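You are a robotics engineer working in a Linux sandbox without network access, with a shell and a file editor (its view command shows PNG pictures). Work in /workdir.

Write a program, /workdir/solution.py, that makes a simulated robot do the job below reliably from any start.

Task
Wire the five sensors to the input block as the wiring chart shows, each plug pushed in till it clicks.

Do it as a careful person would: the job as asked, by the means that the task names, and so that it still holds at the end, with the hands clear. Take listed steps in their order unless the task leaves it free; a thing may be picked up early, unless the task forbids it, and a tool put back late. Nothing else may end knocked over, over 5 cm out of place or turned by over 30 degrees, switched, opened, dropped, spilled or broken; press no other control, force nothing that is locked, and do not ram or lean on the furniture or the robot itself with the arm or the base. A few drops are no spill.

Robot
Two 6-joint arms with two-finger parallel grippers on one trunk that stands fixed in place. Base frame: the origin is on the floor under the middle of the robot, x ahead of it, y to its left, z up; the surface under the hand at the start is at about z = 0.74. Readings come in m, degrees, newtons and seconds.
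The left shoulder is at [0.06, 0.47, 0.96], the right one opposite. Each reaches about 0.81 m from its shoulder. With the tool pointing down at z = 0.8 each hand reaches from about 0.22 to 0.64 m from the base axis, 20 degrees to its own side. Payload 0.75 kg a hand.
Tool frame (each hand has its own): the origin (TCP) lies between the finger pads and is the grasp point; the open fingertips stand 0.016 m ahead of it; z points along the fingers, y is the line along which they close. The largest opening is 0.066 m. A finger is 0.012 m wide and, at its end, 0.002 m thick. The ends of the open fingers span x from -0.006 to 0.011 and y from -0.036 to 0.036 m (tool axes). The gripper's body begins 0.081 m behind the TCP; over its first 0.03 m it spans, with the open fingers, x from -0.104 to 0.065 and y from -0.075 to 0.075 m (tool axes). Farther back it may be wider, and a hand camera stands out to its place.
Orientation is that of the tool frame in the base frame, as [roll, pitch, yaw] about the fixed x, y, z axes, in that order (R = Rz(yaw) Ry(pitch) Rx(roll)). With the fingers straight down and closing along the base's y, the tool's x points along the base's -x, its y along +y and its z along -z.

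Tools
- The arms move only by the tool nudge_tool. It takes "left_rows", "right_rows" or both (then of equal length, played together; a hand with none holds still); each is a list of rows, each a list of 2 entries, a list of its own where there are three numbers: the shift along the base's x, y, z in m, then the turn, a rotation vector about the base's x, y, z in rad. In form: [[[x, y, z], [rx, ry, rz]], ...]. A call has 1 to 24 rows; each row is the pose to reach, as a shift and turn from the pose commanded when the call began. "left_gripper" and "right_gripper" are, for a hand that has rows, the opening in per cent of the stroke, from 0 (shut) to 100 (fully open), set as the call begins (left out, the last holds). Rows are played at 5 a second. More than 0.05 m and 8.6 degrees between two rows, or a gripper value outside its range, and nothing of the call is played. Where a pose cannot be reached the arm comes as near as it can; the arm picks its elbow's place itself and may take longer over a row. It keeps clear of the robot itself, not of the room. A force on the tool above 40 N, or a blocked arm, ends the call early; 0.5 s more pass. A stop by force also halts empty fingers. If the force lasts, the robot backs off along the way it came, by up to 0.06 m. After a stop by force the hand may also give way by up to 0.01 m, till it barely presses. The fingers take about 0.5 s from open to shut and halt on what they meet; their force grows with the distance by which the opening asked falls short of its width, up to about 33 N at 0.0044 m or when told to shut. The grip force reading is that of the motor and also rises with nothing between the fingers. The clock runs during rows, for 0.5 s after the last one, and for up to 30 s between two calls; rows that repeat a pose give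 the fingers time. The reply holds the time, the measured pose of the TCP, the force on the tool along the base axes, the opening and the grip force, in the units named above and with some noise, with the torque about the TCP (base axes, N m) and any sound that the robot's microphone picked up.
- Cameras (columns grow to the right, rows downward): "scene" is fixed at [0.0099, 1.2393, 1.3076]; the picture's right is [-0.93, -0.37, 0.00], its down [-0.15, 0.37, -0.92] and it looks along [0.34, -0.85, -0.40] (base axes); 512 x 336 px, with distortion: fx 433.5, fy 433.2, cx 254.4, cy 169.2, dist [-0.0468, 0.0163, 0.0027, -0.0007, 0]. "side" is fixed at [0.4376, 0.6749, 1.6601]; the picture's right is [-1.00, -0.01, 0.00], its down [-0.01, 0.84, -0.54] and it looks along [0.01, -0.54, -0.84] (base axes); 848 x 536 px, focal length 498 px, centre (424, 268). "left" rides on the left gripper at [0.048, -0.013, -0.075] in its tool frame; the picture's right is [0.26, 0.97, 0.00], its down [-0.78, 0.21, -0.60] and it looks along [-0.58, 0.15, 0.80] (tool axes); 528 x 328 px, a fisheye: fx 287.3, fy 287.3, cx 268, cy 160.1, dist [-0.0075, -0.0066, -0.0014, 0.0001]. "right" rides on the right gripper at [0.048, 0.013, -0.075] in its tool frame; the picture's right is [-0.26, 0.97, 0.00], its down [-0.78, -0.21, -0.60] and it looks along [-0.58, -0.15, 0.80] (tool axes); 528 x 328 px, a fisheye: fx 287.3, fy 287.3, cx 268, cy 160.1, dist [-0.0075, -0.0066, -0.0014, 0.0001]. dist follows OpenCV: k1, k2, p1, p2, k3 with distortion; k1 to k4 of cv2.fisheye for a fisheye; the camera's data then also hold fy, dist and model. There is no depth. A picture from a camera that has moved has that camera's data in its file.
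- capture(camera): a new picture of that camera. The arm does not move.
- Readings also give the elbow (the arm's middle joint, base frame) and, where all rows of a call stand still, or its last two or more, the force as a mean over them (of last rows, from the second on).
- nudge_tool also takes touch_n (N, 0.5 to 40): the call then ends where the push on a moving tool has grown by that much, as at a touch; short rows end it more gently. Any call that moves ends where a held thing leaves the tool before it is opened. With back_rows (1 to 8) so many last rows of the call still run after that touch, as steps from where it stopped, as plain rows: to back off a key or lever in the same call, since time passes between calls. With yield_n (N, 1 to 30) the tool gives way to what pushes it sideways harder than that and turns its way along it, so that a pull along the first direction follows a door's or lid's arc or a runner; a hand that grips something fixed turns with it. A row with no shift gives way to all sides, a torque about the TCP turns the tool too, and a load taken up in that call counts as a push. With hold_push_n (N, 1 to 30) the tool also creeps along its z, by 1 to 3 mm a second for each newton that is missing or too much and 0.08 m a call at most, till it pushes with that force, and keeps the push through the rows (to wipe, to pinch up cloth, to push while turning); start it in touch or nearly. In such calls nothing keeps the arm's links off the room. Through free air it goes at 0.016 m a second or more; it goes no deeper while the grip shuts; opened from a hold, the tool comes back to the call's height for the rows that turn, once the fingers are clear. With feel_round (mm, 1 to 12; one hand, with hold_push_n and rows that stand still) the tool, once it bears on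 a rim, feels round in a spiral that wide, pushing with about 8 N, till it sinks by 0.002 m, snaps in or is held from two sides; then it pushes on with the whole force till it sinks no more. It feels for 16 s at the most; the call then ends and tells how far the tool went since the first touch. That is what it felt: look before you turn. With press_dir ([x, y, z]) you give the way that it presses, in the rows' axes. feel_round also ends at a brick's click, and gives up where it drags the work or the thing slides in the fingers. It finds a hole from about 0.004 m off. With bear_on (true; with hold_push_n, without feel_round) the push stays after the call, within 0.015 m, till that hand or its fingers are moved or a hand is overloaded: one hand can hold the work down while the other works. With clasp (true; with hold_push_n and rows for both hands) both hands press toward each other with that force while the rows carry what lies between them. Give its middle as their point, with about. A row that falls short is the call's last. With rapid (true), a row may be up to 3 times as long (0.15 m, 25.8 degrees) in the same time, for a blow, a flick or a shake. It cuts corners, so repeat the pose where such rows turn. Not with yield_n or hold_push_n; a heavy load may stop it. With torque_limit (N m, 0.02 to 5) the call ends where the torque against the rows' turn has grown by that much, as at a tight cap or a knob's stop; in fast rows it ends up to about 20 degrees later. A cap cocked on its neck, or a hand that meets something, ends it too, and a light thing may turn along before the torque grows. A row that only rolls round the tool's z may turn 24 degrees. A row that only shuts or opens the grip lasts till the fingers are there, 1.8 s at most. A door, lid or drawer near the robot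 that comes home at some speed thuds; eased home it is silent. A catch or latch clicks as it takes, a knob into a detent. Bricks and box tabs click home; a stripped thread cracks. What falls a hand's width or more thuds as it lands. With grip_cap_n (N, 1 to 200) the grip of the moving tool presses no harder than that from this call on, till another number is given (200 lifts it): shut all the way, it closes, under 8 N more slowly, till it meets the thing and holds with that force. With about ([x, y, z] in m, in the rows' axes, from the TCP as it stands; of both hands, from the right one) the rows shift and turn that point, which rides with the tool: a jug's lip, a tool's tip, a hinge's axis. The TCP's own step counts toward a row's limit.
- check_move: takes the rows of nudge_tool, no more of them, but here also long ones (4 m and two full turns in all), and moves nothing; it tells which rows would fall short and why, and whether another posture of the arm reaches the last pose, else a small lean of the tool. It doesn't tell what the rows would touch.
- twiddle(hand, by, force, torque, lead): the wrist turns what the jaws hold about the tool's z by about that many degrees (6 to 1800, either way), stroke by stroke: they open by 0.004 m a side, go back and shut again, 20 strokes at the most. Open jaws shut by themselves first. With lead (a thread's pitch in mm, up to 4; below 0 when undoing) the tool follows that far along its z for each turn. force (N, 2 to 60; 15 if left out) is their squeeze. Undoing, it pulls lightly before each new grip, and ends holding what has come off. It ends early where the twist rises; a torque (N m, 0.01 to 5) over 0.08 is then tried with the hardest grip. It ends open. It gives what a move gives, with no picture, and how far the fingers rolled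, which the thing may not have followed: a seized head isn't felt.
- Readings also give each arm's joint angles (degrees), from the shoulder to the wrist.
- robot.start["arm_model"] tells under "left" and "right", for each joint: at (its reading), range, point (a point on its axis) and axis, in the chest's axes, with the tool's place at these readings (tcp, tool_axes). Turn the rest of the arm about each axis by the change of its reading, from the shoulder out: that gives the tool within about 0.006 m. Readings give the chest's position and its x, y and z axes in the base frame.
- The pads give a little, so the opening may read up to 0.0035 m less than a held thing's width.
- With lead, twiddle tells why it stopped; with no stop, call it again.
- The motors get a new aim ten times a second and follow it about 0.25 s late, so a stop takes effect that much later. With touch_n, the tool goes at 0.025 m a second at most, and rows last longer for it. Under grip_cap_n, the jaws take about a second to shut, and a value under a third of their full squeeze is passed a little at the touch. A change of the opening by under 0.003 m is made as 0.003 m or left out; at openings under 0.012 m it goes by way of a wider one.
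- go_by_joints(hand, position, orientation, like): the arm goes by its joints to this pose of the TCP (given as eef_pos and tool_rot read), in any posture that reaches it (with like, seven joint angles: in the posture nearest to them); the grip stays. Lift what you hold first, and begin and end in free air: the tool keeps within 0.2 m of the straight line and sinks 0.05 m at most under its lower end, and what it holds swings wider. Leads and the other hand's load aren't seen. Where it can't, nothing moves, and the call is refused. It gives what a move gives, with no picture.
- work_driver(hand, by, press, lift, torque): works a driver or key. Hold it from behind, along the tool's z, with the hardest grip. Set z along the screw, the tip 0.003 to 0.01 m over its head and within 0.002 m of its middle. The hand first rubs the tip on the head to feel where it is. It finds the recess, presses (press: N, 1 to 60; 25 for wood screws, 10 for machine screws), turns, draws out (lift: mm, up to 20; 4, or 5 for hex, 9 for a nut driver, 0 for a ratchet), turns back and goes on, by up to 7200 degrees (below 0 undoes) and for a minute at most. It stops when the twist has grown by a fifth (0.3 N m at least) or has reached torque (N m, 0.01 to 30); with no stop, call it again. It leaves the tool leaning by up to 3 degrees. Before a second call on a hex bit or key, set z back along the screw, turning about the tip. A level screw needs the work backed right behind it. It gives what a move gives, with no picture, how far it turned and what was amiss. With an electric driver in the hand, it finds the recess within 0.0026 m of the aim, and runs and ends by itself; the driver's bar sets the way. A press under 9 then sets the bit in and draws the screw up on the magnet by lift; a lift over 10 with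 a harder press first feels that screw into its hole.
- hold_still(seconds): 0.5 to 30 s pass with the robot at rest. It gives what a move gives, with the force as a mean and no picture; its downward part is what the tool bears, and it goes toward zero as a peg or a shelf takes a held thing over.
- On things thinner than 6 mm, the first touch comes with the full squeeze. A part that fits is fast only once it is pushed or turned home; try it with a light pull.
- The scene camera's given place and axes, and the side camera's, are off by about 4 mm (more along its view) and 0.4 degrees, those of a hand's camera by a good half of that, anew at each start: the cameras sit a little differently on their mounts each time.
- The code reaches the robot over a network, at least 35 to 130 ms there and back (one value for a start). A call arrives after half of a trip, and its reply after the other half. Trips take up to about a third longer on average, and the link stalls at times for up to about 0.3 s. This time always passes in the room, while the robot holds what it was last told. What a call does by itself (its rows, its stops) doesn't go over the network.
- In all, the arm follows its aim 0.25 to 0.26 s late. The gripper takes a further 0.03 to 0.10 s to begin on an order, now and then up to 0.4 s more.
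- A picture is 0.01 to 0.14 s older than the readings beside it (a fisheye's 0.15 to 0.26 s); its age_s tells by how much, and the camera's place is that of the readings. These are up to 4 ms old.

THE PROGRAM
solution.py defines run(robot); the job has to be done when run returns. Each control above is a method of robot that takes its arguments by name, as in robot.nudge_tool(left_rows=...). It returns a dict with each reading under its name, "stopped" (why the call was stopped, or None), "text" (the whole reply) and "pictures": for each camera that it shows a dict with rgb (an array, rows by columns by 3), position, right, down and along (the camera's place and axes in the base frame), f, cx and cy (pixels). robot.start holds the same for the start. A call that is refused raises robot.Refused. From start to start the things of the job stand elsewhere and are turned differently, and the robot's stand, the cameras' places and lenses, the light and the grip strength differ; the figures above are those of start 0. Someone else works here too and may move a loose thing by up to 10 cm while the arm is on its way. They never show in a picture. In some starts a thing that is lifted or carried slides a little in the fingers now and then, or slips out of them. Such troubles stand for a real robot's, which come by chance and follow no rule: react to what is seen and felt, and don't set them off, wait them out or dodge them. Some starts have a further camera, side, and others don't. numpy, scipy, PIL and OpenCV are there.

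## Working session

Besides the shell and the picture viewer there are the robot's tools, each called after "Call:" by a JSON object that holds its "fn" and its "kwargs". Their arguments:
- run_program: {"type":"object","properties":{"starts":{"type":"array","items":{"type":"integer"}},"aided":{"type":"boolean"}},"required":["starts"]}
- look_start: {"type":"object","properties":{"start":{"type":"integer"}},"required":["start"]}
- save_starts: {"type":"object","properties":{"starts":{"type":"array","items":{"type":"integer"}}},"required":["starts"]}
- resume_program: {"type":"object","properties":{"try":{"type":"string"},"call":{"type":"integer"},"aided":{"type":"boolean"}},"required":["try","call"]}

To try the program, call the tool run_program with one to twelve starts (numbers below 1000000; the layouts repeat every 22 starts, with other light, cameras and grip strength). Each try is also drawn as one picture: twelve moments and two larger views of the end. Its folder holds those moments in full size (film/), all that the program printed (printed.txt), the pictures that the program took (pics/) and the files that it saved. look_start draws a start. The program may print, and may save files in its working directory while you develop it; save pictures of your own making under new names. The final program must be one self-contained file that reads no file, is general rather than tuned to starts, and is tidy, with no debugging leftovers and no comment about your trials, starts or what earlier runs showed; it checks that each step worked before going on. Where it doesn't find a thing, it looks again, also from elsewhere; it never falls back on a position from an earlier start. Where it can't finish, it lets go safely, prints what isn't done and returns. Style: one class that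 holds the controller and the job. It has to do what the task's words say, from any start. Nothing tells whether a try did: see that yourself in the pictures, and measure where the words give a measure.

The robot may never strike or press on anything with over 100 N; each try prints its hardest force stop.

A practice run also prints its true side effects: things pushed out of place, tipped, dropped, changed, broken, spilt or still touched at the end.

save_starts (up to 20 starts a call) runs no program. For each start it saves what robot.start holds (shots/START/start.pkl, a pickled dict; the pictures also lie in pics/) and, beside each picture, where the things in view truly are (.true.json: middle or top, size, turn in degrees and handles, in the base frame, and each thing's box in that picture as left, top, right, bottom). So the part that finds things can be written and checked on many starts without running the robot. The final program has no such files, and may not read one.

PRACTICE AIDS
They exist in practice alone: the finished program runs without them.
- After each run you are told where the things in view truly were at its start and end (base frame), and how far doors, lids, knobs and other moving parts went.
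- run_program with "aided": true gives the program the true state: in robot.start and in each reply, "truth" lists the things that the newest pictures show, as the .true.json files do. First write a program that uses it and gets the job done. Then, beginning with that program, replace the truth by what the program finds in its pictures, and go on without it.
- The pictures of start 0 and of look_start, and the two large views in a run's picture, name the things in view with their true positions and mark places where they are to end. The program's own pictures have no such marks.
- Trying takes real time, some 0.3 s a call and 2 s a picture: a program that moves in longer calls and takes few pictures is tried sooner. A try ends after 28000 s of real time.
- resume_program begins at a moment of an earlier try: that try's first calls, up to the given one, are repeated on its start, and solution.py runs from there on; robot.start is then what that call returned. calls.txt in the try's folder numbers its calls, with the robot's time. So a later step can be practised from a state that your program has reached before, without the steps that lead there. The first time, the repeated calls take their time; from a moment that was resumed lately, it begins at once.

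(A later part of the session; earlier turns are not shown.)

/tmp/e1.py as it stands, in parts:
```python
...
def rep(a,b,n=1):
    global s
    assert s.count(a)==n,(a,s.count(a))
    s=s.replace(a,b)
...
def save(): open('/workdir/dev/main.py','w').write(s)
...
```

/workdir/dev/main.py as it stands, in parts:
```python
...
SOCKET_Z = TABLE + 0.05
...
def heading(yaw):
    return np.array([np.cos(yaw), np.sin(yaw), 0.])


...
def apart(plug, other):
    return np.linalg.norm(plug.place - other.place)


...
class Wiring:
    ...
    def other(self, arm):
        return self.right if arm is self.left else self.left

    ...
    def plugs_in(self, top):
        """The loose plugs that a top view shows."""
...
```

```bash
cd /workdir && sed -n 1100,1470p dev/main.py
```

```text
            plug = self.find_stray(arm)
            print('stray', arm.name, arm.stray.round(3), plug and plug.place.round(3))  # dev
            if not plug and not other.held:
                raise LookupError(f'a plug for the {arm.device} was not found')
            if (plug and self.pick(arm, plug)) or not other.held:
                return
            y = (plug.place if plug else arm.stray)[1] + other.side * (LEAD_SPAN - 0.07)
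            self.carry(self.outward_goal(other, np.array([self.face(other)[0] - 0.12, y, PLUG_Z + 0.018])))
            arm.stray = None
            self.survey(arm)
        plug, across = arm.plugs[0] if len(arm.plugs) == 1 and self.one_lead_left() else None, 0
        for turn, limit in enumerate((1.5, 2.5, 4.5, 6.5, 9)):
            if turn or not plug:
                plug = self.find_partner(arm, across)
            if plug and self.plan_grasp(arm, plug).hindrance < limit:
                if any(self.pick(arm, plug, limit + extra) for extra in (1, 3)):
                    return
            if self.outward(other, self.held_place(other)) > 0.5:
                break
            back = np.clip(0.26 - self.face(arm)[0] + plug.place[0], 0.08, 0.2) if plug else 0.13
            across = np.clip(self.standoff(other) - back, -TUG, TUG)
        self.put_down(other)
        self.missed.append(Record(place=other.stray))

    # ------------------------------------------------------------ carrying plugs

    def standoff(self, arm):
        return self.face(arm)[0] - self.held_place(arm)[0]

    def among_wired_leads(self, arm):
        """Whether a lead that hangs from its socket may be in the way of the held plug as it is drawn outward."""
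        ahead = [self.outward(arm, self.mouth(arm, slot)) - self.outward(arm, self.held_place(arm))
                 for slot in arm.filled]
        return self.standoff(arm) < 0.15 and max(ahead, default=-1) > -0.05

    def lift(self, arm):
        print('LIFT', arm.name)  # dev
        self.move(self.draw_goal(arm, [0, 0, CARRY_Z - self.held_place(arm)[2]]), pace=0.5, touch_n=26)

    def shift_goal(self, arm, shift):
        return arm, arm.tcp + shift, self.angles(arm)

    @staticmethod
    def carry_goal(arm, held, place, yaw, roll):
        """The goal that puts a plug, held that way, level at a place."""
        angles = (yaw, held.tilt, roll)
        return arm, place - attitude(*angles) @ held.place, angles

    def draw_goal(self, arm, shift):
        """The goal that shifts the held plug, rolled about its axis where the arm cannot follow otherwise."""
        goal = self.shift_goal(arm, shift)
        place, yaw = self.held_place(arm) + shift, self.angles(arm)[0]
        rolled = (self.carry_goal(arm, arm.held, place, yaw, roll * DEG) for roll in ROLLS)
        return goal if self.path(*goal, 2) else self.first_free(rolled, 0.024) or goal

    def outward_goal(self, arm, place):
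        """A goal that puts the held plug at a place, pointing away from the other hand."""
        goals = [self.carry_goal(arm, arm.held, place, arm.side * 90 * DEG, roll * DEG) for roll in ROLLS]
        return self.first_free(goals, 0.024) or goals[0]

    def carry(self, *goals, **options):
        """Carry the held plugs to their goals, high enough to pass over those that are plugged in."""
        self.move(*[self.shift_goal(arm, [min(0, self.standoff(arm) - 0.05), -arm.side * 0.01,
                                          CARRY_Z - self.held_place(arm)[2]]) for arm, _, _ in goals], pace=0.6)
        above = [(arm, np.r_[tcp[:2], CARRY_Z - (attitude(*angles) @ arm.held.place)[2]], angles)
                 for arm, tcp, angles in goals]
        return self.move(*above, pace=0.8, **options) and self.move(*goals, pace=0.6, **options)

    def on_one_lead(self):
        """Draw the held plugs apart till their lead holds the hands back; False if they get too far apart for one."""
        between = lambda: self.held_place(self.left) - self.held_place(self.right)
        goals = lambda shifts: [self.shift_goal(arm, shift) for arm, shift in zip(self.arms, shifts)]
        while (span := np.linalg.norm(between())) < LEAD_SPAN + 0.05:
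            step = min(0.06, LEAD_SPAN + 0.075 - span)
            shares = [np.outer([share, share - 1], between() * step / span) for share in (0.5, 1, 0)]
            free = [shifts for shifts in shares if all(self.first_free([goal], 0.024) for goal in goals(shifts))]
            if not free:
                return True
            print('  before', round(span, 4), round(step, 3), len(free), self.left.force.round(), self.right.force.round())  # dev
            self.move(*goals(free[0]), pace=0.5, touch_n=26)
            print('stretch', round(np.linalg.norm(between()), 4), round(span + step - np.linalg.norm(between()), 4), self.left.force.round(), self.right.force.round(), (self.reply['stopped'] or '')[:70])  # dev
            if np.linalg.norm(between()) < span + step - 0.016:
                self.move(*goals(-free[0]), pace=0.6)
                return True
        return False

    def put_down(self, arm):
        """Set the held plug on the table below it."""
        arm.stray = np.r_[self.held_place(arm)[:2], PLUG_Z]
        sink = min(self.held_place(arm)[2] - PLUG_Z, self.finger_height(arm)) - 0.002
        self.move(self.shift_goal(arm, [0, 0, -sink]), pace=0.4, touch_n=20)
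        self.let_go(arm)

    def lay_down(self, arm):
        """Lay the held plug where it can be taken anew, with its lead so straight that it stays there."""
        other = self.other(arm)
        if other.slot in other.filled:
            outs = [LEAD_SPAN - 0.13 - self.outward(other, self.mouth(other, other.slot))]
        else:
            outs = [0.33, 0.39, 0.45]

        def cost(place):
            spot = Record(place=place, yaw=arm.side * 90 * DEG, score=1, top=arm.table)
            bare = read_map(arm.table, arm.table.tones[..., 1] * arm.table.seen, [*place[:2], spot.yaw],
                            *grid(0.03, 0.016, 0.002))
            plan = self.plan_grasp(arm, spot)
            crowding = sum(100 * max(0, 0.045 - apart(spot, plug)) for plug in arm.others)
            return plan.hindrance + plan.price + crowding + 15 * (1 - bare.mean()) + 3 * self.outward(arm, place)

        place = min((np.array([self.face(arm)[0] - back, self.middle() + arm.side * out, PLUG_Z])
                     for back in np.arange(0.08, 0.19, 0.015) for out in outs), key=cost) + [0, 0, 0.018]
        print('LAY DOWN', arm.name, place.round(3))  # dev
        print(f'The {arm.name} hand lays its plug down to take it anew.')
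        goals = [self.outward_goal(arm, place)]
        if other.held:
            goals.append(self.outward_goal(other, place + [0, other.side * (LEAD_SPAN - 0.05), 0]))
        self.carry(*goals, touch_n=28)
        self.put_down(arm)

    # ------------------------------------------------------------ plugging in

    def socket_roll(self, arm, held, most=55):
        """The least roll with which a plug held that way can be pushed into the arm's socket, or None."""
        yaw = self.face(arm)[2]
        seat = self.mouth(arm, arm.slot) - SEATED * heading(yaw)
        for roll in -arm.side * np.arange(0, most + 1 if held.tilt > 5 * DEG else 0, 3) * DEG:
            _, tcp, angles = self.carry_goal(arm, held, seat, yaw, roll)
            if self.clear(tcp, angles, 0.024, 0.002) and self.reachable(arm, tcp + 0.005 * heading(yaw), angles):
                return roll
        return None

    def socket_goal(self, arm, out, miss=(0, 0)):
        """The goal that holds the plug's middle that far before the arm's socket, and to its right and above it."""
        place = on_face(self.face(arm), SLOTS[arm.device][arm.slot] + miss[0], miss[1], -out) + arm.socket_shift
        return self.carry_goal(arm, arm.held, place, self.face(arm)[2], arm.held.roll)

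    def socket_offset(self, arm):
        """How far the held plug's middle is to the right of its socket, above it and before it."""
        offset, yaw = self.held_place(arm) - self.mouth(arm, arm.slot) - arm.socket_shift, self.face(arm)[2]
        return np.array([offset @ heading(yaw - np.pi / 2), offset[2], -offset @ heading(yaw)])

    @staticmethod
    def best_aim(arm):
        """Where beside a socket's middle the pin is likeliest to enter, going by this arm's tries.

        A rolled hand lets the pin slide down and away from its arm on the rim, so it aims a little the other way.
        """
        spots = np.dstack(grid(0.004, 0.004, 0.00025)).reshape(-1, 2)
        near = lambda spot, spread: np.exp(-0.5 * np.sum((spots - spot) ** 2, 1) / spread ** 2)
        lean = np.sin(arm.held.roll)
        belief = near(0.001 * np.array([lean, abs(lean)]), 0.0014) + 0.05 * near(0, 0.004)
        for spot, entered, held in arm.tries:
            blame = 0.9 if held is arm.held else 0.5
            belief *= 0.3 + 0.7 * near(spot, 0.0015) if entered else 1 - blame * near(spot, 0.0014)
        return spots[belief.argmax()]

    def socket_joints(self, arm, out, miss):
        way = self.path(*self.socket_goal(arm, out, miss), 2)
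        return way[-1] if way else arm.q

    def take_run_up(self, arm, out):
        """Draw back and come forward again towards that far before the socket, to take up the joints' slack."""
        for extra in (0.022, 0.009):
            self.move(self.socket_goal(arm, out + extra), pace=0.3)

    def steer(self, arm, out, miss, jacobian):
        """Edge up to that far before the socket. Gives how far the aim must lead, and the force that friction shows."""
        ahead = heading(self.face(arm)[2])
        for tries_left in (2, 1, 0):
            lead, drags = np.clip(np.linalg.solve(jacobian, np.r_[ahead, 0, 0, 0]) / 0.5, -1, 1) * DEAD_BAND, []
            for step in out + np.array([0.005, 0.0025, 0]):
                self.aim(arm, self.socket_joints(arm, step, miss) + lead, 2)
                lead += 0.55 * np.clip(self.socket_joints(arm, step, miss) - arm.q, -0.5 * DEG, 0.5 * DEG)
                drags.append(arm.force)
                self.note(arm, round(step, 4))  # dev
            if not tries_left or np.linalg.norm(self.socket_offset(arm)[:2] - miss) < 0.002:
                return lead, min(drags, key=lambda force: force @ ahead)
            print('RESTEER', arm.name)  # dev
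            self.take_run_up(arm, out)

    def push(self, arm):
        """Steer the plug into its socket and push ever harder till it clicks; a plug on the rim is not forced.

        Open fingers are steered about a plug that stands half in, and shut on it first.
        Gives 'click', 'rim', or 'stuck' where the hand went on past the rim without a click.
        """
        yaw, miss, clicks, anew = self.face(arm)[2], self.best_aim(arm), self.clicks, arm.gap > GRIP_GAPS[1]
        jacobian = forward(arm.model, self.socket_joints(arm, HALF_IN, miss) + arm.offset)[2]
        give = jacobian[:3].T / STIFFNESS[:, None]
        lead, drag = self.steer(arm, HALF_IN if anew else BEFORE, miss, jacobian)
        entry = self.socket_offset(arm)
        if anew:
            self.grip(arm, 0)
            self.note(arm, 'shut', arm.gap)  # dev

        def press(force):
            """Push along the socket, and as little aside as keeps the arm's sag in bounds. Gives the force missing."""
            asides = sorted(range(-20, 21), key=abs)
            thrusts = [force * heading(yaw) + aside * heading(yaw + np.pi / 2) for aside in asides]
            thrust = min(thrusts, key=lambda thrust: max(np.linalg.norm(jacobian[:3] @ give @ thrust), MOST_SAG))
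            out = np.clip(self.socket_offset(arm)[2] - 0.0015, 0.012, 0.022)
            self.aim(arm, self.socket_joints(arm, out, miss) + lead + give @ thrust, 3)
            self.note(arm, force, thrust.round(), (drag - arm.force).round())  # dev
            return thrust - (drag - arm.force)

        for forces in ((0, 5, 10, 14, 17, 20, 23, 26, 29, 32), (10, 20, 34), (10, 20, 38)):
            for force in forces:
                missing = press(force)
                entering = SLID < self.socket_offset(arm)[2] < RIM
                if self.clicks > clicks or self.reply['stopped'] or (force >= 14 and not entering):
                    break
                if force >= 10 and entering:
                    lead += 0.4 * give @ np.clip(missing, -8, 8)
            if self.clicks > clicks or not entering:
                break
        if self.clicks > clicks:
            press(18)
        self.aim(arm, arm.q, 2)
        result = 'click' if self.clicks > clicks else 'stuck' if self.socket_offset(arm)[2] < RIM else 'rim'
        if result != 'stuck' and not anew:
            arm.tries.append((entry[:2], result == 'click', arm.held))
        print('retry' if anew else 'try', arm.name, (miss * 1e3).round(1), (entry * 1e3).round(1), result, round(self.socket_offset(arm)[2], 4), force)  # dev
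        return result

    def note(self, arm, step, *more):  # dev
        print('push', arm.name, arm.slot, step, (self.reply['stopped'] or '')[30:60], self.reply.get('heard') or '', (self.socket_offset(arm) * 1e3).round(1), np.degrees(self.angles(arm) - self.socket_goal(arm, 0)[2]).round(1), np.round(arm.force), *more)  # dev
  # dev
    def stands_in_socket(self, arm):
        """Whether the plug in the fingers is seen standing half in its socket."""
        ahead = heading(self.face(arm)[2])
        place = self.mouth(arm, arm.slot) + arm.socket_shift - HALF_IN * ahead
        shifts, sharpness = plug_ends(self.look(arm), place, ahead)
        print('stands', arm.name, (shifts * 1e3).round(1), sharpness.round(2))  # dev
        return np.abs(shifts - 0.001).max() < 0.004 and sharpness.min() > 0.05

    def push_home(self, arm):
        """Push the held plug into its socket: a little aside where it misses, with a new hold where it sticks."""
        half_in = False
        for tries_left in reversed(range(5)):
            result = self.push(arm)
            if result == 'click':
                return True
            print('NO CLICK', arm.name, result)  # dev
            if result == 'rim': self.stands_in_socket(arm)  # dev
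            half_in = half_in or (result == 'stuck' and self.stands_in_socket(arm))
            if half_in and tries_left:
                self.grip(arm, 0.03)
                hold = usual_hold(arm.held.tilt)
                hold.roll, hold.ends = self.socket_roll(arm, hold), arm.held.ends
                arm.held = arm.held if hold.roll is None else hold
                self.take_run_up(arm, HALF_IN)
            else:
                self.take_run_up(arm, BEFORE)
                if result == 'stuck' or not self.firm(arm):
                    return False
        return False

    def plug_in(self, arms):
        """Bring the held plugs to their sockets and push them home, or lay down one that is badly held."""
        for arm in arms:
            arm.held.roll, arm.socket_shift = self.socket_roll(arm, arm.held), 0
            if arm.held.roll is None:
                return self.lay_down(arm)
        if not self.carry(*[self.socket_goal(arm, 0.048) for arm in arms]):
            return self.put_down(next((arm for arm in arms if arm.name in str(self.reply['stopped'])), arms[0]))
        self.move(*[self.socket_goal(arm, 0.037) for arm in arms], pace=0.3)
        for arm in arms:
            if not self.firm(arm):
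                return self.lay_down(arm)
            arm.socket_shift = ring_shift(self.look(arm), self.face(arm), SLOTS[arm.device][arm.slot])
            print('ring', arm.name, (arm.socket_shift * 1e3).round(1), round(arm.held.tilt / DEG), round(arm.held.roll / DEG))  # dev
        for arm in arms:
            if not self.push_home(arm):
                return self.lay_down(arm)
            arm.filled.append(arm.slot)
            self.let_go(arm)

    def recheck(self, arm):
        """Look at the arm's sockets, and strike off those whose plugs have come out again."""
        goals = [self.face_goal(arm, u, 0.08, 0.08, 0) for u in (-0.085, 0, 0.085)]
        views = [self.look(arm) for goal in goals if goal and self.travel(goal, STROKE)]
        print('recheck', arm.name, [[round(float(lead_contrast(view, self.face(arm), u)), 2) for u in SLOTS[arm.device]] for view in views])  # dev
        for slot in list(arm.filled):
            contrasts = [lead_contrast(view, self.face(arm), SLOTS[arm.device][slot]) for view in views]
            if 0 < max(contrasts, default=0) < 1.2:
                print(f'A plug has come out of the {arm.device}.')
                arm.filled.remove(slot)
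        self.travel(self.rest(arm))

    # ------------------------------------------------------------ the job

    def advance(self, busy):
        """Take the next step with a lead, as follows from what the hands hold that still have a plug to put in."""
        empty = [arm for arm in busy if not arm.held]
        if len(empty) == 2:
            self.take_first_end()
        elif empty:
            self.take_other_end(*empty)
        elif len(busy) == 1 or self.one_lead_left() or self.on_one_lead():
            self.plug_in(busy)
        else:
            for arm in busy:
                self.put_down(arm)
            raise RuntimeError('the hands held plugs of two different leads')

    def wire(self, sensor, socket):
        """Connect a sensor and an input with one lead, or put that off till the other leads are out of the way."""
        self.left.slot, self.right.slot, self.missed = sensor, socket, []
        for arm in self.arms:
            arm.stray, arm.others = self.mouth(arm, arm.slot), []
        for _ in range(20):
            busy = [arm for arm in self.arms if arm.slot not in arm.filled]
            if not busy:
                return
            try:
                for arm in busy:
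                    self.price_tilts(arm)
                self.advance(busy)
            except RuntimeError as error:
                print('TROUBLE', error)  # dev
                print(f'Trying again: {error}.')
            except LookupError as error:
                import traceback; traceback.print_exc()  # dev
                print('TROUBLE', error)  # dev
                print(f'Putting a lead off: {error}.')
                break
        self.withdraw()

    def withdraw(self):
        """Set down what the hands still hold and take them clear of the work."""
        for arm in self.arms:
            with suppress(RuntimeError, self.robot.Refused):
                if arm.held:
                    self.put_down(arm)
        for arm in self.arms:
            with suppress(RuntimeError, self.robot.Refused):
                if len(self.faces) == 2:
                    self.travel(self.rest(arm), STROKE)

    def wire_all(self, inputs):
        """Wire the leads in the order of the inputs, so that no seated plug is in the way of the leaning hand."""
        seated = lambda: sum(len(arm.filled) for arm in self.arms)
        for _ in range(4):
            before = seated()
            for sensor in np.argsort(inputs):
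                print('=====', list(SENSORS)[sensor], inputs[sensor] + 1)  # dev
                self.wire(sensor, inputs[sensor])
            if seated() == before:
                return
            for arm in self.arms:
                self.recheck(arm)

    def work(self):
        inputs = [None] * len(SENSORS)
        try:
            self.find_devices()
            inputs = self.study_chart()
            self.wire_all(inputs)
        except Exception as error:
            import traceback; traceback.print_exc()  # dev
            print(f'Stopped: {error}.')
        self.withdraw()
        for sensor, name in enumerate(SENSORS):
            if sensor not in self.left.filled or inputs[sensor] not in self.right.filled:
                print(f'Not wired: {name}.')


def run(robot):
    Wiring(robot).work()
```

```bash
cd /workdir && cat /tmp/e.py && cat /tmp/e.py - > /tmp/e1.py <<'EOF'
rep("TABLE - SOCKET_Z + np.array([0, top])", "TABLE - SOCKET_Z + np.array([0.007, top])")
rep("""def displaced(plugs, others):""", '''def same_body(plug, other):
    """Whether two finds have their dark parts in one place, whichever way they point."""
    return np.linalg.norm(plug.place - other.place - 0.009 * (heading(plug.yaw) - heading(other.yaw))) < 0.009


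def displaced(plugs, others):''')
rep("""                finds += [seen for seen in self.plugs_in(top) if apart(seen, plug) < 0.009]
""", """                finds += [seen for seen in self.plugs_in(top)
                          if apart(seen, plug) < 0.009 or (same_body(seen, plug) and seen.score > plug.score)]
""")
save()
EOF
python3 /tmp/e1.py && cp dev/wrap.py solution.py && cat dev/wrap.py && diff dev/main.py dev/main_v14.py; cp dev/main.py dev/main_v15.py
```

```text
s=open('/workdir/dev/main.py').read()
def rep(a,b,n=1):
    global s
    assert s.count(a)==n,(a,s.count(a))
    s=s.replace(a,b)
def cut(a,b,new):
    global s
    i=s.index(a); j=s.index(b,i); s=s[:i]+new+s[j:]
def save(): open('/workdir/dev/main.py','w').write(s)
import sys; sys.path.insert(0,'/workdir/dev')
import main, rec, traceback, numpy as np
def run(robot):
    r=rec.Rec(robot); w=main.Wiring(r); views=[]; log=open('log.txt','w')
    def say(*a):
        print(f'[{len(r.log)}]',*a,file=log,flush=True)
        if str(a[0]).startswith(('Not','Stopped','TROUBLE','LAY','MISSED','NO CLICK','stray')): print(f'[{len(r.log)}]',*a)
    main.print=say
    look=w.look
    def look2(arm,*a,**k):
        v=look(arm,*a,**k); views.append((len(r.log),arm.name,v)); return v
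    w.look=look2
    move=w.move
    def move2(*g,**k):
        n=len(r.log); ok=move(*g,**k)
        main.print('   move',len(r.log)-n,ok,[(a.name,p.round(3).tolist(),np.degrees(o).round().tolist(),((a.tcp-p)*1e3).round(1).tolist()) for a,p,o in g],w.reply['stopped'] or '',w.reply.get('heard','')); return ok
    w.move=move2
    try: w.work()
    except Exception: traceback.print_exc(file=sys.stdout)
    finally:
        r.save(dict(faces=w.faces,chart=w.chart,arms=[{k:v for k,v in vars(a).items() if k not in('studied','plugs','others','table')} for a in w.arms],views=[(i,n,{k:x for k,x in vars(v).items() if k not in('rgb','free')}) for i,n,v in views]))
336c336
<     return on_face(face, *np.meshgrid(u, TABLE - SOCKET_Z + np.array([0.007, top]), [front, back])).reshape(-1, 3)
---
>     return on_face(face, *np.meshgrid(u, TABLE - SOCKET_Z + np.array([0, top]), [front, back])).reshape(-1, 3)
442,446d441
< def same_body(plug, other):
<     """Whether two finds have their dark parts in one place, whichever way they point."""
<     return np.linalg.norm(plug.place - other.place - 0.009 * (heading(plug.yaw) - heading(other.yaw))) < 0.009
< 
< 
916,917c911
<                 finds += [seen for seen in self.plugs_in(top)
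<                           if apart(seen, plug) < 0.009 or (same_body(seen, plug) and seen.score > plug.score)]
---
>                 finds += [seen for seen in self.plugs_in(top) if apart(seen, plug) < 0.009]
```

Call:
{"fn": "run_program", "kwargs": {"starts": [351,505,527,400,401,402,403,404,405,406,407,408]}}

```text
start 351: the program ran to its end; ended at 920 s after 590 calls; force stops 2, the hardest at 40 N; side effects: none; picture: runs/049_start351/film.png
truly, at the start (base frame, m): sensor lead middle [0.419, 0.118, 0.743]; sensor plug middle [0.401, 0.452, 0.747], turned 3.0 degrees; sensor plug middle [0.436, -0.216, 0.747], turned -176.0 degrees; sensor lead middle [0.536, 0.233, 0.743]; sensor plug middle [0.488, 0.561, 0.746], turned -179.0 degrees; sensor plug middle [0.601, -0.095, 0.746], turned 8.0 degrees; sensor lead middle [0.486, 0.155, 0.743]; sensor plug middle [0.48, 0.49, 0.747], turned 0.0 degrees; sensor plug middle [0.49, -0.18, 0.747], turned -179.0 degrees; sensor lead middle [0.526, 0.193, 0.744]; sensor plug middle [0.521, 0.527, 0.746], turned -176.0 degrees; sensor plug middle [0.521, -0.141, 0.746], turned -1.0 degrees; sensor lead middle [0.562, 0.098, 0.744]; sensor plug middle [0.582, 0.432, 0.746], turned 180.0 degrees; sensor plug middle [0.543, -0.236, 0.746], turned -3.0 degrees
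truly, at the end (base frame, m): sensor lead middle [0.485, 0.093, 0.766]; sensor plug middle [0.6, 0.343, 0.79], turned -90.0 degrees; sensor plug middle [0.6, -0.16, 0.79], turned -110.0 degrees; sensor lead middle [0.488, 0.164, 0.761]; sensor plug middle [0.6, 0.395, 0.79], turned 88.0 degrees; sensor plug middle [0.599, 0.049, 0.789], turned -93.0 degrees; sensor lead middle [0.497, 0.185, 0.76]; sensor plug middle [0.6, 0.447, 0.79], turned -86.0 degrees; sensor plug middle [0.599, -0.076, 0.791], turned -85.0 degrees; sensor lead middle [0.499, 0.235, 0.759]; sensor plug middle [0.6, 0.499, 0.79], turned -89.0 degrees; sensor plug middle [0.6, 0.008, 0.789], turned -89.0 degrees; sensor lead middle [0.544, 0.088, 0.756]; sensor plug middle [0.599, 0.291, 0.79], turned 89.0 degrees; sensor plug middle [0.6, -0.034, 0.79], turned -89.0 degrees
[74] LAY DOWN right [ 0.457 -0.277  0.765]
[85] stray right [ 0.457 -0.279  0.747] [ 0.456 -0.28   0.747]
[349] NO CLICK right stuck
[352] LAY DOWN right [ 0.472 -0.25   0.765]
[363] stray right [ 0.475 -0.255  0.747] [ 0.474 -0.243  0.747]
[438] TROUBLE a plug slipped out of the right hand
[442] stray right [ 0.492 -0.109  0.809] [ 0.494 -0.142  0.747]
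[522] LAY DOWN left [0.431 0.503 0.765]
[533] stray left [0.431 0.503 0.747] [0.434 0.513 0.747]

start 505: the program ran to its end; ended at 644 s after 441 calls; force stops 0; side effects: none; picture: runs/049_start505/film.png
truly, at the start (base frame, m): sensor lead middle [0.419, 0.118, 0.743]; sensor plug middle [0.401, 0.452, 0.747], turned 3.0 degrees; sensor plug middle [0.436, -0.216, 0.747], turned -176.0 degrees; sensor lead middle [0.536, 0.233, 0.743]; sensor plug middle [0.488, 0.561, 0.746], turned -179.0 degrees; sensor plug middle [0.601, -0.095, 0.746], turned 8.0 degrees; sensor lead middle [0.486, 0.155, 0.743]; sensor plug middle [0.48, 0.49, 0.747], turned 0.0 degrees; sensor plug middle [0.49, -0.18, 0.747], turned -179.0 degrees; sensor lead middle [0.526, 0.193, 0.744]; sensor plug middle [0.521, 0.527, 0.746], turned -176.0 degrees; sensor plug middle [0.521, -0.141, 0.746], turned -1.0 degrees; sensor lead middle [0.562, 0.098, 0.744]; sensor plug middle [0.582, 0.432, 0.746], turned 180.0 degrees; sensor plug middle [0.543, -0.236, 0.746], turned -3.0 degrees
truly, at the end (base frame, m): sensor lead middle [0.494, 0.242, 0.763]; sensor plug middle [0.6, 0.499, 0.79], turned -74.0 degrees; sensor plug middle [0.6, 0.008, 0.79], turned -91.0 degrees; sensor lead middle [0.482, 0.17, 0.758]; sensor plug middle [0.599, 0.394, 0.789], turned 86.0 degrees; sensor plug middle [0.599, 0.049, 0.789], turned -96.0 degrees; sensor lead middle [0.451, 0.145, 0.759]; sensor plug middle [0.599, 0.291, 0.79], turned 88.0 degrees; sensor plug middle [0.6, -0.034, 0.79], turned -92.0 degrees; sensor lead middle [0.508, 0.116, 0.763]; sensor plug middle [0.6, 0.343, 0.79], turned -91.0 degrees; sensor plug middle [0.599, -0.16, 0.789],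 turned -83.0 degrees; sensor lead middle [0.502, 0.174, 0.759]; sensor plug middle [0.6, 0.447, 0.79], turned 90.0 degrees; sensor plug middle [0.6, -0.076, 0.79], turned 92.0 degrees
[75] LAY DOWN right [ 0.425 -0.278  0.765]
[86] stray right [ 0.425 -0.278  0.747] [ 0.423 -0.279  0.747]

start 527: the program ran to its end; ended at 799 s after 535 calls; force stops 3, the hardest at 40 N; side effects: none; picture: runs/049_start527/film.png
truly, at the start (base frame, m): sensor lead middle [0.419, 0.118, 0.743]; sensor plug middle [0.401, 0.452, 0.747], turned 3.0 degrees; sensor plug middle [0.436, -0.216, 0.747], turned -176.0 degrees; sensor lead middle [0.536, 0.233, 0.743]; sensor plug middle [0.488, 0.561, 0.746], turned -179.0 degrees; sensor plug middle [0.601, -0.095, 0.746], turned 8.0 degrees; sensor lead middle [0.486, 0.155, 0.743]; sensor plug middle [0.48, 0.49, 0.747], turned 0.0 degrees; sensor plug middle [0.49, -0.18, 0.747], turned -179.0 degrees; sensor lead middle [0.526, 0.193, 0.744]; sensor plug middle [0.521, 0.527, 0.746], turned -176.0 degrees; sensor plug middle [0.521, -0.141, 0.746], turned -1.0 degrees; sensor lead middle [0.562, 0.098, 0.744]; sensor plug middle [0.582, 0.432, 0.746], turned 180.0 degrees; sensor plug middle [0.543, -0.236, 0.746], turned -3.0 degrees
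truly, at the end (base frame, m): sensor lead middle [0.444, 0.132, 0.759]; sensor plug middle [0.6, 0.291, 0.79], turned -66.0 degrees; sensor plug middle [0.6, -0.034, 0.79], turned -92.0 degrees; sensor lead middle [0.472, 0.173, 0.76]; sensor plug middle [0.599, 0.395, 0.79], turned 90.0 degrees; sensor plug middle [0.599, 0.05, 0.79], turned -91.0 degrees; sensor lead middle [0.494, 0.184, 0.758]; sensor plug middle [0.599, 0.446, 0.789], turned -45.0 degrees; sensor plug middle [0.6, -0.076, 0.79], turned -92.0 degrees; sensor lead middle [0.491, 0.237, 0.76]; sensor plug middle [0.599, 0.498, 0.789], turned -94.0 degrees; sensor plug middle [0.6, 0.008, 0.79], turned 71.0 degrees; sensor lead middle [0.494, 0.103, 0.758]; sensor plug middle [0.6, 0.343, 0.79], turned -88.0 degrees; sensor plug middle [0.6, -0.16, 0.79], turned 92.0 degrees
[80] LAY DOWN right [ 0.426 -0.278  0.765]
[91] stray right [ 0.426 -0.278  0.747] [ 0.421 -0.281  0.747]
[465] LAY DOWN left [0.431 0.502 0.765]
[476] stray left [0.432 0.504 0.747] [0.428 0.494 0.747]

start 400: the program ran to its end; ended at 573 s after 386 calls; force stops 0; side effects: none; picture: runs/049_start400/film.png
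truly, at the start (base frame, m): sensor lead middle [0.298, 0.085, 0.743]; sensor plug middle [0.299, 0.42, 0.747], turned 0.0 degrees; sensor plug middle [0.297, -0.249, 0.747], turned -179.0 degrees; sensor lead middle [0.343, 0.125, 0.743]; sensor plug middle [0.334, 0.46, 0.747], turned -178.0 degrees; sensor plug middle [0.354, -0.21, 0.747], turned -178.0 degrees; sensor lead middle [0.461, -0.032, 0.743]; sensor plug middle [0.476, 0.302, 0.747], turned 180.0 degrees; sensor plug middle [0.444, -0.367, 0.747], turned 177.0 degrees; sensor lead middle [0.397, 0.101, 0.744]; sensor plug middle [0.407, 0.43, 0.746], turned 2.0 degrees; sensor plug middle [0.436, -0.226, 0.748], turned -161.0 degrees; sensor lead middle [0.417, 0.035, 0.743]; sensor plug middle [0.442, 0.368, 0.746], turned 176.0 degrees; sensor plug middle [0.396, -0.295, 0.746], turned -16.0 degrees; wiring chart middle [0.708, 0.178, 0.873], turned -81.0 degrees
truly, at the end (base frame, m): sensor lead middle [0.389, 0.0, 0.762]; sensor plug middle [0.5, 0.243, 0.79], turned -85.0 degrees; sensor plug middle [0.5, -0.26, 0.79], turned -80.0 degrees; sensor lead middle [0.394, 0.086, 0.758]; sensor plug middle [0.499, 0.347, 0.789], turned 26.0 degrees; sensor plug middle [0.5, -0.176, 0.79], turned 92.0 degrees; sensor lead middle [0.362, 0.094, 0.76]; sensor plug middle [0.499, 0.295, 0.789], turned 86.0 degrees; sensor plug middle [0.5, -0.05, 0.79], turned -108.0 degrees; sensor lead middle [0.374, 0.089, 0.759]; sensor plug middle [0.499, 0.192, 0.789], turned -86.0 degrees; sensor plug middle [0.5, -0.134, 0.79], turned -91.0 degrees; sensor lead middle [0.397, 0.136, 0.758]; sensor plug middle [0.499, 0.399, 0.79], turned 90.0 degrees; sensor plug middle [0.499, -0.092, 0.79], turned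 91.0 degrees; wiring chart middle [0.708, 0.178, 0.873], turned -81.0 degrees

start 401: the program ran to its end; ended at 661 s after 442 calls; force stops 0; side effects: none; picture: runs/049_start401/film.png
truly, at the start (base frame, m): sensor lead middle [0.314, -0.091, 0.744]; sensor plug middle [0.319, 0.239, 0.747], turned -178.0 degrees; sensor plug middle [0.352, -0.421, 0.746], turned 6.0 degrees; sensor lead middle [0.268, 0.062, 0.743]; sensor plug middle [0.254, 0.394, 0.747], turned -176.0 degrees; sensor plug middle [0.316, -0.264, 0.747], turned -165.0 degrees; sensor lead middle [0.306, -0.013, 0.743]; sensor plug middle [0.325, 0.319, 0.746], turned -1.0 degrees; sensor plug middle [0.286, -0.344, 0.746], turned -170.0 degrees; sensor lead middle [0.388, 0.07, 0.743]; sensor plug middle [0.358, 0.397, 0.747], turned -174.0 degrees; sensor plug middle [0.437, -0.254, 0.747], turned -8.0 degrees; sensor lead middle [0.42, 0.024, 0.744]; sensor plug middle [0.441, 0.357, 0.746], turned 176.0 degrees; sensor plug middle [0.401, -0.31, 0.746], turned -3.0 degrees; wiring chart middle [0.671, -0.004, 0.873], turned -78.0 degrees
truly, at the end (base frame, m): sensor lead middle [0.343, 0.035, 0.76]; sensor plug middle [0.45, 0.296, 0.79], turned 92.0 degrees; sensor plug middle [0.45, -0.226, 0.79], turned 90.0 degrees; sensor lead middle [0.337, -0.05, 0.762]; sensor plug middle [0.45, 0.193, 0.79], turned -86.0 degrees; sensor plug middle [0.449, -0.31, 0.791], turned -78.0 degrees; sensor lead middle [0.332, 0.025, 0.759]; sensor plug middle [0.449, 0.142, 0.79], turned -89.0 degrees; sensor plug middle [0.45, -0.184, 0.79], turned -91.0 degrees; sensor lead middle [0.309, 0.039, 0.759]; sensor plug middle [0.45, 0.245, 0.79], turned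 83.0 degrees; sensor plug middle [0.45, -0.1, 0.79], turned 91.0 degrees; sensor lead middle [0.335, 0.102, 0.76]; sensor plug middle [0.449, 0.348, 0.789], turned 87.0 degrees; sensor plug middle [0.45, -0.142, 0.79], turned 91.0 degrees
[291] MISSED left 0.0

start 402: the program ran to its end; ended at 559 s after 392 calls; force stops 0; side effects: none; picture: runs/049_start402/film.png
truly, at the start (base frame, m): sensor lead middle [0.31, 0.066, 0.743]; sensor plug middle [0.309, 0.4, 0.747], turned 0.0 degrees; sensor plug middle [0.311, -0.269, 0.747], turned -179.0 degrees; sensor lead middle [0.368, 0.121, 0.743]; sensor plug middle [0.372, 0.455, 0.747], turned 180.0 degrees; sensor plug middle [0.365, -0.214, 0.747], turned 180.0 degrees; sensor lead middle [0.415, 0.014, 0.743]; sensor plug middle [0.403, 0.348, 0.747], turned -174.0 degrees; sensor plug middle [0.425, -0.321, 0.747], turned -178.0 degrees; sensor lead middle [0.464, 0.156, 0.743]; sensor plug middle [0.46, 0.49, 0.746], turned 0.0 degrees; sensor plug middle [0.47, -0.179, 0.746], turned -173.0 degrees; sensor lead middle [0.467, 0.004, 0.744]; sensor plug middle [0.45, 0.336, 0.746], turned 0.0 degrees; sensor plug middle [0.498, -0.329, 0.746], turned -177.0 degrees; wiring chart middle [0.665, 0.094, 0.873], turned -92.0 degrees
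truly, at the end (base frame, m): sensor lead middle [0.385, -0.01, 0.765]; sensor plug middle [0.499, 0.243, 0.789], turned -40.0 degrees; sensor plug middle [0.499, -0.26, 0.791], turned 57.0 degrees; sensor lead middle [0.393, 0.088, 0.761]; sensor plug middle [0.5, 0.347, 0.79], turned 88.0 degrees; sensor plug middle [0.5, -0.176, 0.79], turned -107.0 degrees; sensor lead middle [0.379, 0.056, 0.754]; sensor plug middle [0.5, 0.191, 0.79], turned -89.0 degrees; sensor plug middle [0.5, -0.134, 0.79], turned -100.0 degrees; sensor lead middle [0.386, 0.156, 0.76]; sensor plug middle [0.5, 0.399, 0.79], turned -75.0 degrees; sensor plug middle [0.5, -0.092, 0.79], turned -123.0 degrees; sensor lead middle [0.374, 0.083, 0.758]; sensor plug middle [0.5, 0.295, 0.79], turned -88.0 degrees; sensor plug middle [0.5, -0.05, 0.79], turned -92.0 degrees; wiring chart middle [0.665, 0.094, 0.873], turned -92.0 degrees

start 403: the program ran to its end; ended at 586 s after 410 calls; force stops 1, the hardest at 40 N; side effects: none; picture: runs/049_start403/film.png
truly, at the start (base frame, m): sensor lead middle [0.305, 0.037, 0.743]; sensor plug middle [0.313, 0.371, 0.747], turned -1.0 degrees; sensor plug middle [0.298, -0.298, 0.747], turned 180.0 degrees; sensor lead middle [0.345, 0.169, 0.743]; sensor plug middle [0.351, 0.503, 0.747], turned 180.0 degrees; sensor plug middle [0.342, -0.166, 0.747], turned 179.0 degrees; sensor lead middle [0.487, 0.015, 0.743]; sensor plug middle [0.476, 0.346, 0.747], turned 2.0 degrees; sensor plug middle [0.478, -0.318, 0.747], turned -180.0 degrees; sensor lead middle [0.467, 0.163, 0.743]; sensor plug middle [0.465, 0.498, 0.747], turned -1.0 degrees; sensor plug middle [0.472, -0.171, 0.747], turned -178.0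 degrees; sensor lead middle [0.45, 0.096, 0.743]; sensor plug middle [0.441, 0.431, 0.747], turned -177.0 degrees; sensor plug middle [0.46, -0.239, 0.747], turned -178.0 degrees
truly, at the end (base frame, m): sensor lead middle [0.386, 0.041, 0.764]; sensor plug middle [0.5, 0.293, 0.79], turned -88.0 degrees; sensor plug middle [0.499, -0.21, 0.791], turned -81.0 degrees; sensor lead middle [0.392, 0.139, 0.761]; sensor plug middle [0.5, 0.397, 0.79], turned -88.0 degrees; sensor plug middle [0.5, -0.126, 0.79], turned -105.0 degrees; sensor lead middle [0.39, 0.205, 0.757]; sensor plug middle [0.5, 0.449, 0.79], turned 89.0 degrees; sensor plug middle [0.5, -0.042, 0.79], turned 174.0 degrees; sensor lead middle [0.429, 0.164, 0.759]; sensor plug middle [0.5, 0.345, 0.79], turned 90.0 degrees; sensor plug middle [0.5, 0.0, 0.79], turned -94.0 degrees; sensor lead middle [0.378, 0.091, 0.757]; sensor plug middle [0.5, 0.242, 0.789], turned -88.0 degrees; sensor plug middle [0.499, -0.084, 0.79], turned 92.0 degrees

start 404: the program ran to its end; ended at 783 s after 533 calls; force stops 2, the hardest at 42 N; side effects: none; picture: runs/049_start404/film.png
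truly, at the start (base frame, m): sensor lead middle [0.379, -0.041, 0.744]; sensor plug middle [0.367, 0.292, 0.746], turned 1.0 degrees; sensor plug middle [0.391, -0.374, 0.746], turned 176.0 degrees; sensor lead middle [0.383, 0.029, 0.745]; sensor plug middle [0.373, 0.363, 0.746], turned 1.0 degrees; sensor plug middle [0.433, -0.3, 0.746], turned -161.0 degrees; sensor lead middle [0.445, 0.021, 0.743]; sensor plug middle [0.417, 0.354, 0.746], turned 4.0 degrees; sensor plug middle [0.457, -0.31, 0.746], turned 172.0 degrees; sensor lead middle [0.457, 0.103, 0.744]; sensor plug middle [0.436, 0.436, 0.746], turned -177.0 degrees; sensor plug middle [0.493, -0.226, 0.746], turned 12.0 degrees; sensor lead middle [0.522, 0.036, 0.743]; sensor plug middle [0.518, 0.371, 0.747], turned -178.0 degrees; sensor plug middle [0.529, -0.299, 0.747], turned -179.0 degrees
truly, at the end (base frame, m): sensor lead middle [0.453, 0.097, 0.771]; sensor plug middle [0.548, 0.346, 0.789], turned -85.0 degrees; sensor plug middle [0.549, -0.176, 0.79], turned -90.0 degrees; sensor lead middle [0.449, -0.001, 0.768]; sensor plug middle [0.549, 0.243, 0.789], turned 94.0 degrees; sensor plug middle [0.55, -0.26, 0.79], turned 91.0 degrees; sensor lead middle [0.424, 0.042, 0.758]; sensor plug middle [0.55, 0.191, 0.79], turned -92.0 degrees; sensor plug middle [0.55, -0.134, 0.79], turned -88.0 degrees; sensor lead middle [0.434, 0.153, 0.755]; sensor plug middle [0.549, 0.398, 0.789], turned 86.0 degrees; sensor plug middle [0.549, -0.091, 0.789], turned 92.0 degrees; sensor lead middle [0.44, 0.123, 0.766]; sensor plug middle [0.549, 0.296, 0.79], turned 85.0 degrees; sensor plug middle [0.549, -0.05, 0.79], turned 89.0 degrees
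[452] MISSED left 0.0

start 405: the program ran to its end; ended at 572 s after 402 calls; force stops 0; side effects: none; picture: runs/049_start405/film.png
truly, at the start (base frame, m): sensor lead middle [0.244, -0.056, 0.743]; sensor plug middle [0.267, 0.273, 0.747], turned -180.0 degrees; sensor plug middle [0.242, -0.388, 0.747], turned -177.0 degrees; sensor lead middle [0.286, -0.122, 0.744]; sensor plug middle [0.219, 0.203, 0.747], turned 22.0 degrees; sensor plug middle [0.323, -0.454, 0.746], turned -172.0 degrees; sensor lead middle [0.362, -0.116, 0.743]; sensor plug middle [0.355, 0.219, 0.747], turned -176.0 degrees; sensor plug middle [0.368, -0.451, 0.747], turned -179.0 degrees; sensor lead middle [0.329, -0.017, 0.743]; sensor plug middle [0.336, 0.317, 0.747], turned -2.0 degrees; sensor plug middle [0.35, -0.349, 0.747], turned -166.0 degrees; sensor lead middle [0.439, -0.196, 0.743]; sensor plug middle [0.393, 0.136, 0.747], turned -172.0 degrees; sensor plug middle [0.488, -0.527, 0.747], turned -171.0 degrees
truly, at the end (base frame, m): sensor lead middle [0.335, -0.107, 0.765]; sensor plug middle [0.449, 0.143, 0.789], turned -54.0 degrees; sensor plug middle [0.45, -0.36, 0.789], turned -96.0 degrees; sensor lead middle [0.297, -0.085, 0.757]; sensor plug middle [0.45, 0.091, 0.789], turned -86.0 degrees; sensor plug middle [0.45, -0.234, 0.79], turned -91.0 degrees; sensor lead middle [0.339, 0.048, 0.759]; sensor plug middle [0.449, 0.299, 0.789], turned -84.0 degrees; sensor plug middle [0.45, -0.192, 0.79], turned -91.0 degrees; sensor lead middle [0.344, -0.014, 0.759]; sensor plug middle [0.45, 0.247, 0.79], turned -46.0 degrees; sensor plug middle [0.45, -0.276, 0.79], turned -103.0 degrees; sensor lead middle [0.321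, 0.031, 0.758]; sensor plug middle [0.45, 0.195, 0.79], turned 87.0 degrees; sensor plug middle [0.449, -0.15, 0.789], turned 102.0 degrees

start 406: the program ran to its end; ended at 926 s after 614 calls; force stops 0; side effects: none; picture: runs/049_start406/film.png
truly, at the start (base frame, m): sensor lead middle [0.354, -0.117, 0.746]; sensor plug middle [0.317, 0.21, 0.746], turned 6.0 degrees; sensor plug middle [0.387, -0.439, 0.746], turned 166.0 degrees; sensor lead middle [0.354, 0.084, 0.744]; sensor plug middle [0.369, 0.418, 0.746], turned 178.0 degrees; sensor plug middle [0.347, -0.25, 0.746], turned 5.0 degrees; sensor lead middle [0.38, -0.042, 0.743]; sensor plug middle [0.392, 0.292, 0.747], turned 180.0 degrees; sensor plug middle [0.358, -0.375, 0.747], turned 178.0 degrees; sensor lead middle [0.426, 0.069, 0.743]; sensor plug middle [0.45, 0.403, 0.747], turned -4.0 degrees; sensor plug middle [0.401, -0.265, 0.747], turned 177.0 degrees; sensor lead middle [0.461, -0.104, 0.743]; sensor plug middle [0.446, 0.23, 0.747], turned -177.0 degrees; sensor plug middle [0.477, -0.438, 0.747], turned -177.0 degrees; wiring chart middle [0.775, -0.054, 0.873], turned -105.0 degrees
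truly, at the end (base frame, m): sensor lead middle [0.396, 0.036, 0.759]; sensor plug middle [0.499, 0.296, 0.789], turned 85.0 degrees; sensor plug middle [0.499, -0.226, 0.789], turned 96.0 degrees; sensor lead middle [0.395, -0.042, 0.762]; sensor plug middle [0.499, 0.193, 0.789], turned 85.0 degrees; sensor plug middle [0.499, -0.31, 0.789], turned 96.0 degrees; sensor lead middle [0.379, 0.016, 0.756]; sensor plug middle [0.5, 0.141, 0.79], turned 90.0 degrees; sensor plug middle [0.499, -0.184, 0.789], turned -96.0 degrees; sensor lead middle [0.36, 0.039, 0.757]; sensor plug middle [0.5, 0.245, 0.79], turned 88.0 degrees; sensor plug middle [0.499, -0.1, 0.789], turned 106.0 degrees; sensor lead middle [0.399, 0.097, 0.758]; sensor plug middle [0.499, 0.349, 0.789], turned 87.0 degrees; sensor plug middle [0.499, -0.142, 0.789], turned 94.0 degrees
[63] MISSED left 0.0
[268] LAY DOWN left [0.326 0.348 0.765]
[279] stray left [0.323 0.35  0.747] [0.327 0.353 0.747]
[309] NO CLICK left rim
[321] NO CLICK left rim
[333] NO CLICK left rim
[345] NO CLICK left rim
[357] NO CLICK left rim
[361] LAY DOWN left [0.326 0.468 0.765]
[372] stray left [0.321 0.469 0.747] [0.321 0.471 0.747]
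[405] NO CLICK left stuck
[408] LAY DOWN left [0.326 0.348 0.765]
[419] stray left [0.325 0.349 0.747] [0.338 0.355 0.747]

start 407: the program ran to its end; ended at 633 s after 430 calls; force stops 0; side effects: none; picture: runs/049_start407/film.png
truly, at the start (base frame, m): sensor lead middle [0.367, -0.043, 0.743]; sensor plug middle [0.352, 0.281, 0.747], turned -9.0 degrees; sensor plug middle [0.388, -0.367, 0.747], turned -26.0 degrees; sensor lead middle [0.362, -0.074, 0.744]; sensor plug middle [0.383, 0.26, 0.746], turned -5.0 degrees; sensor plug middle [0.343, -0.408, 0.746], turned 176.0 degrees; sensor lead middle [0.409, 0.046, 0.744]; sensor plug middle [0.421, 0.378, 0.746], turned -177.0 degrees; sensor plug middle [0.423, -0.285, 0.746], turned 3.0 degrees; sensor lead middle [0.417, 0.044, 0.743]; sensor plug middle [0.377, 0.371, 0.747], turned -171.0 degrees; sensor plug middle [0.462, -0.284, 0.747], turned -175.0 degrees; sensor lead middle [0.513, 0.042, 0.743]; sensor plug middle [0.527, 0.376, 0.747], turned 179.0 degrees; sensor plug middle [0.499, -0.293, 0.747], turned 178.0 degrees
truly, at the end (base frame, m): sensor lead middle [0.449, 0.031, 0.761]; sensor plug middle [0.55, 0.297, 0.789], turned -71.0 degrees; sensor plug middle [0.55, -0.226, 0.79], turned -179.0 degrees; sensor lead middle [0.394, -0.029, 0.758]; sensor plug middle [0.55, 0.141, 0.79], turned -87.0 degrees; sensor plug middle [0.55, -0.184, 0.79], turned -92.0 degrees; sensor lead middle [0.444, -0.042, 0.759]; sensor plug middle [0.55, 0.193, 0.79], turned -86.0 degrees; sensor plug middle [0.549, -0.31, 0.789], turned -97.0 degrees; sensor lead middle [0.44, 0.094, 0.757]; sensor plug middle [0.55, 0.349, 0.79], turned -20.0 degrees;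 sensor plug middle [0.55, -0.142, 0.79], turned 96.0 degrees; sensor lead middle [0.41, 0.045, 0.756]; sensor plug middle [0.549, 0.245, 0.789], turned 84.0 degrees; sensor plug middle [0.55, -0.1, 0.79], turned -94.0 degrees
[80] LAY DOWN right [ 0.448 -0.37   0.765]
[91] stray right [ 0.448 -0.369  0.747] [ 0.449 -0.376  0.747]

start 408: the program ran to its end; ended at 634 s after 415 calls; force stops 1, the hardest at 40 N; side effects: none; picture: runs/049_start408/film.png
truly, at the start (base frame, m): sensor lead middle [0.316, 0.105, 0.743]; sensor plug middle [0.317, 0.44, 0.747], turned 0.0 degrees; sensor plug middle [0.315, -0.23, 0.747], turned 180.0 degrees; sensor lead middle [0.37, 0.165, 0.745]; sensor plug middle [0.372, 0.499, 0.747], turned 180.0 degrees; sensor plug middle [0.348, -0.167, 0.746], turned -13.0 degrees; sensor lead middle [0.335, 0.017, 0.745]; sensor plug middle [0.385, 0.346, 0.746], turned 167.0 degrees; sensor plug middle [0.328, -0.316, 0.746], turned -1.0 degrees; sensor lead middle [0.389, 0.055, 0.743]; sensor plug middle [0.419, 0.388, 0.747], turned -5.0 degrees; sensor plug middle [0.358, -0.279, 0.747], turned 176.0 degrees; sensor lead middle [0.443, 0.045, 0.743]; sensor plug middle [0.457, 0.38, 0.747], turned 179.0 degrees; sensor plug middle [0.431, -0.289, 0.747], turned 178.0 degrees
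truly, at the end (base frame, m): sensor lead middle [0.385, 0.039, 0.766]; sensor plug middle [0.5, 0.293, 0.79], turned 80.0 degrees; sensor plug middle [0.5, -0.21, 0.79], turned 94.0 degrees; sensor lead middle [0.398, 0.141, 0.764]; sensor plug middle [0.5, 0.397, 0.79], turned 91.0 degrees; sensor plug middle [0.5, -0.126, 0.79], turned 89.0 degrees; sensor lead middle [0.352, 0.067, 0.758]; sensor plug middle [0.499, 0.241, 0.789], turned 94.0 degrees; sensor plug middle [0.5, -0.084, 0.79], turned 89.0 degrees; sensor lead middle [0.387, 0.196, 0.76]; sensor plug middle [0.5, 0.449, 0.79], turned -75.0 degrees; sensor plug middle [0.499, -0.042, 0.789], turned -132.0 degrees; sensor lead middle [0.377, 0.136, 0.758]; sensor plug middle [0.5, 0.345, 0.79], turned 89.0 degrees; sensor plug middle [0.5, 0.0, 0.79], turned -93.0 degrees
```

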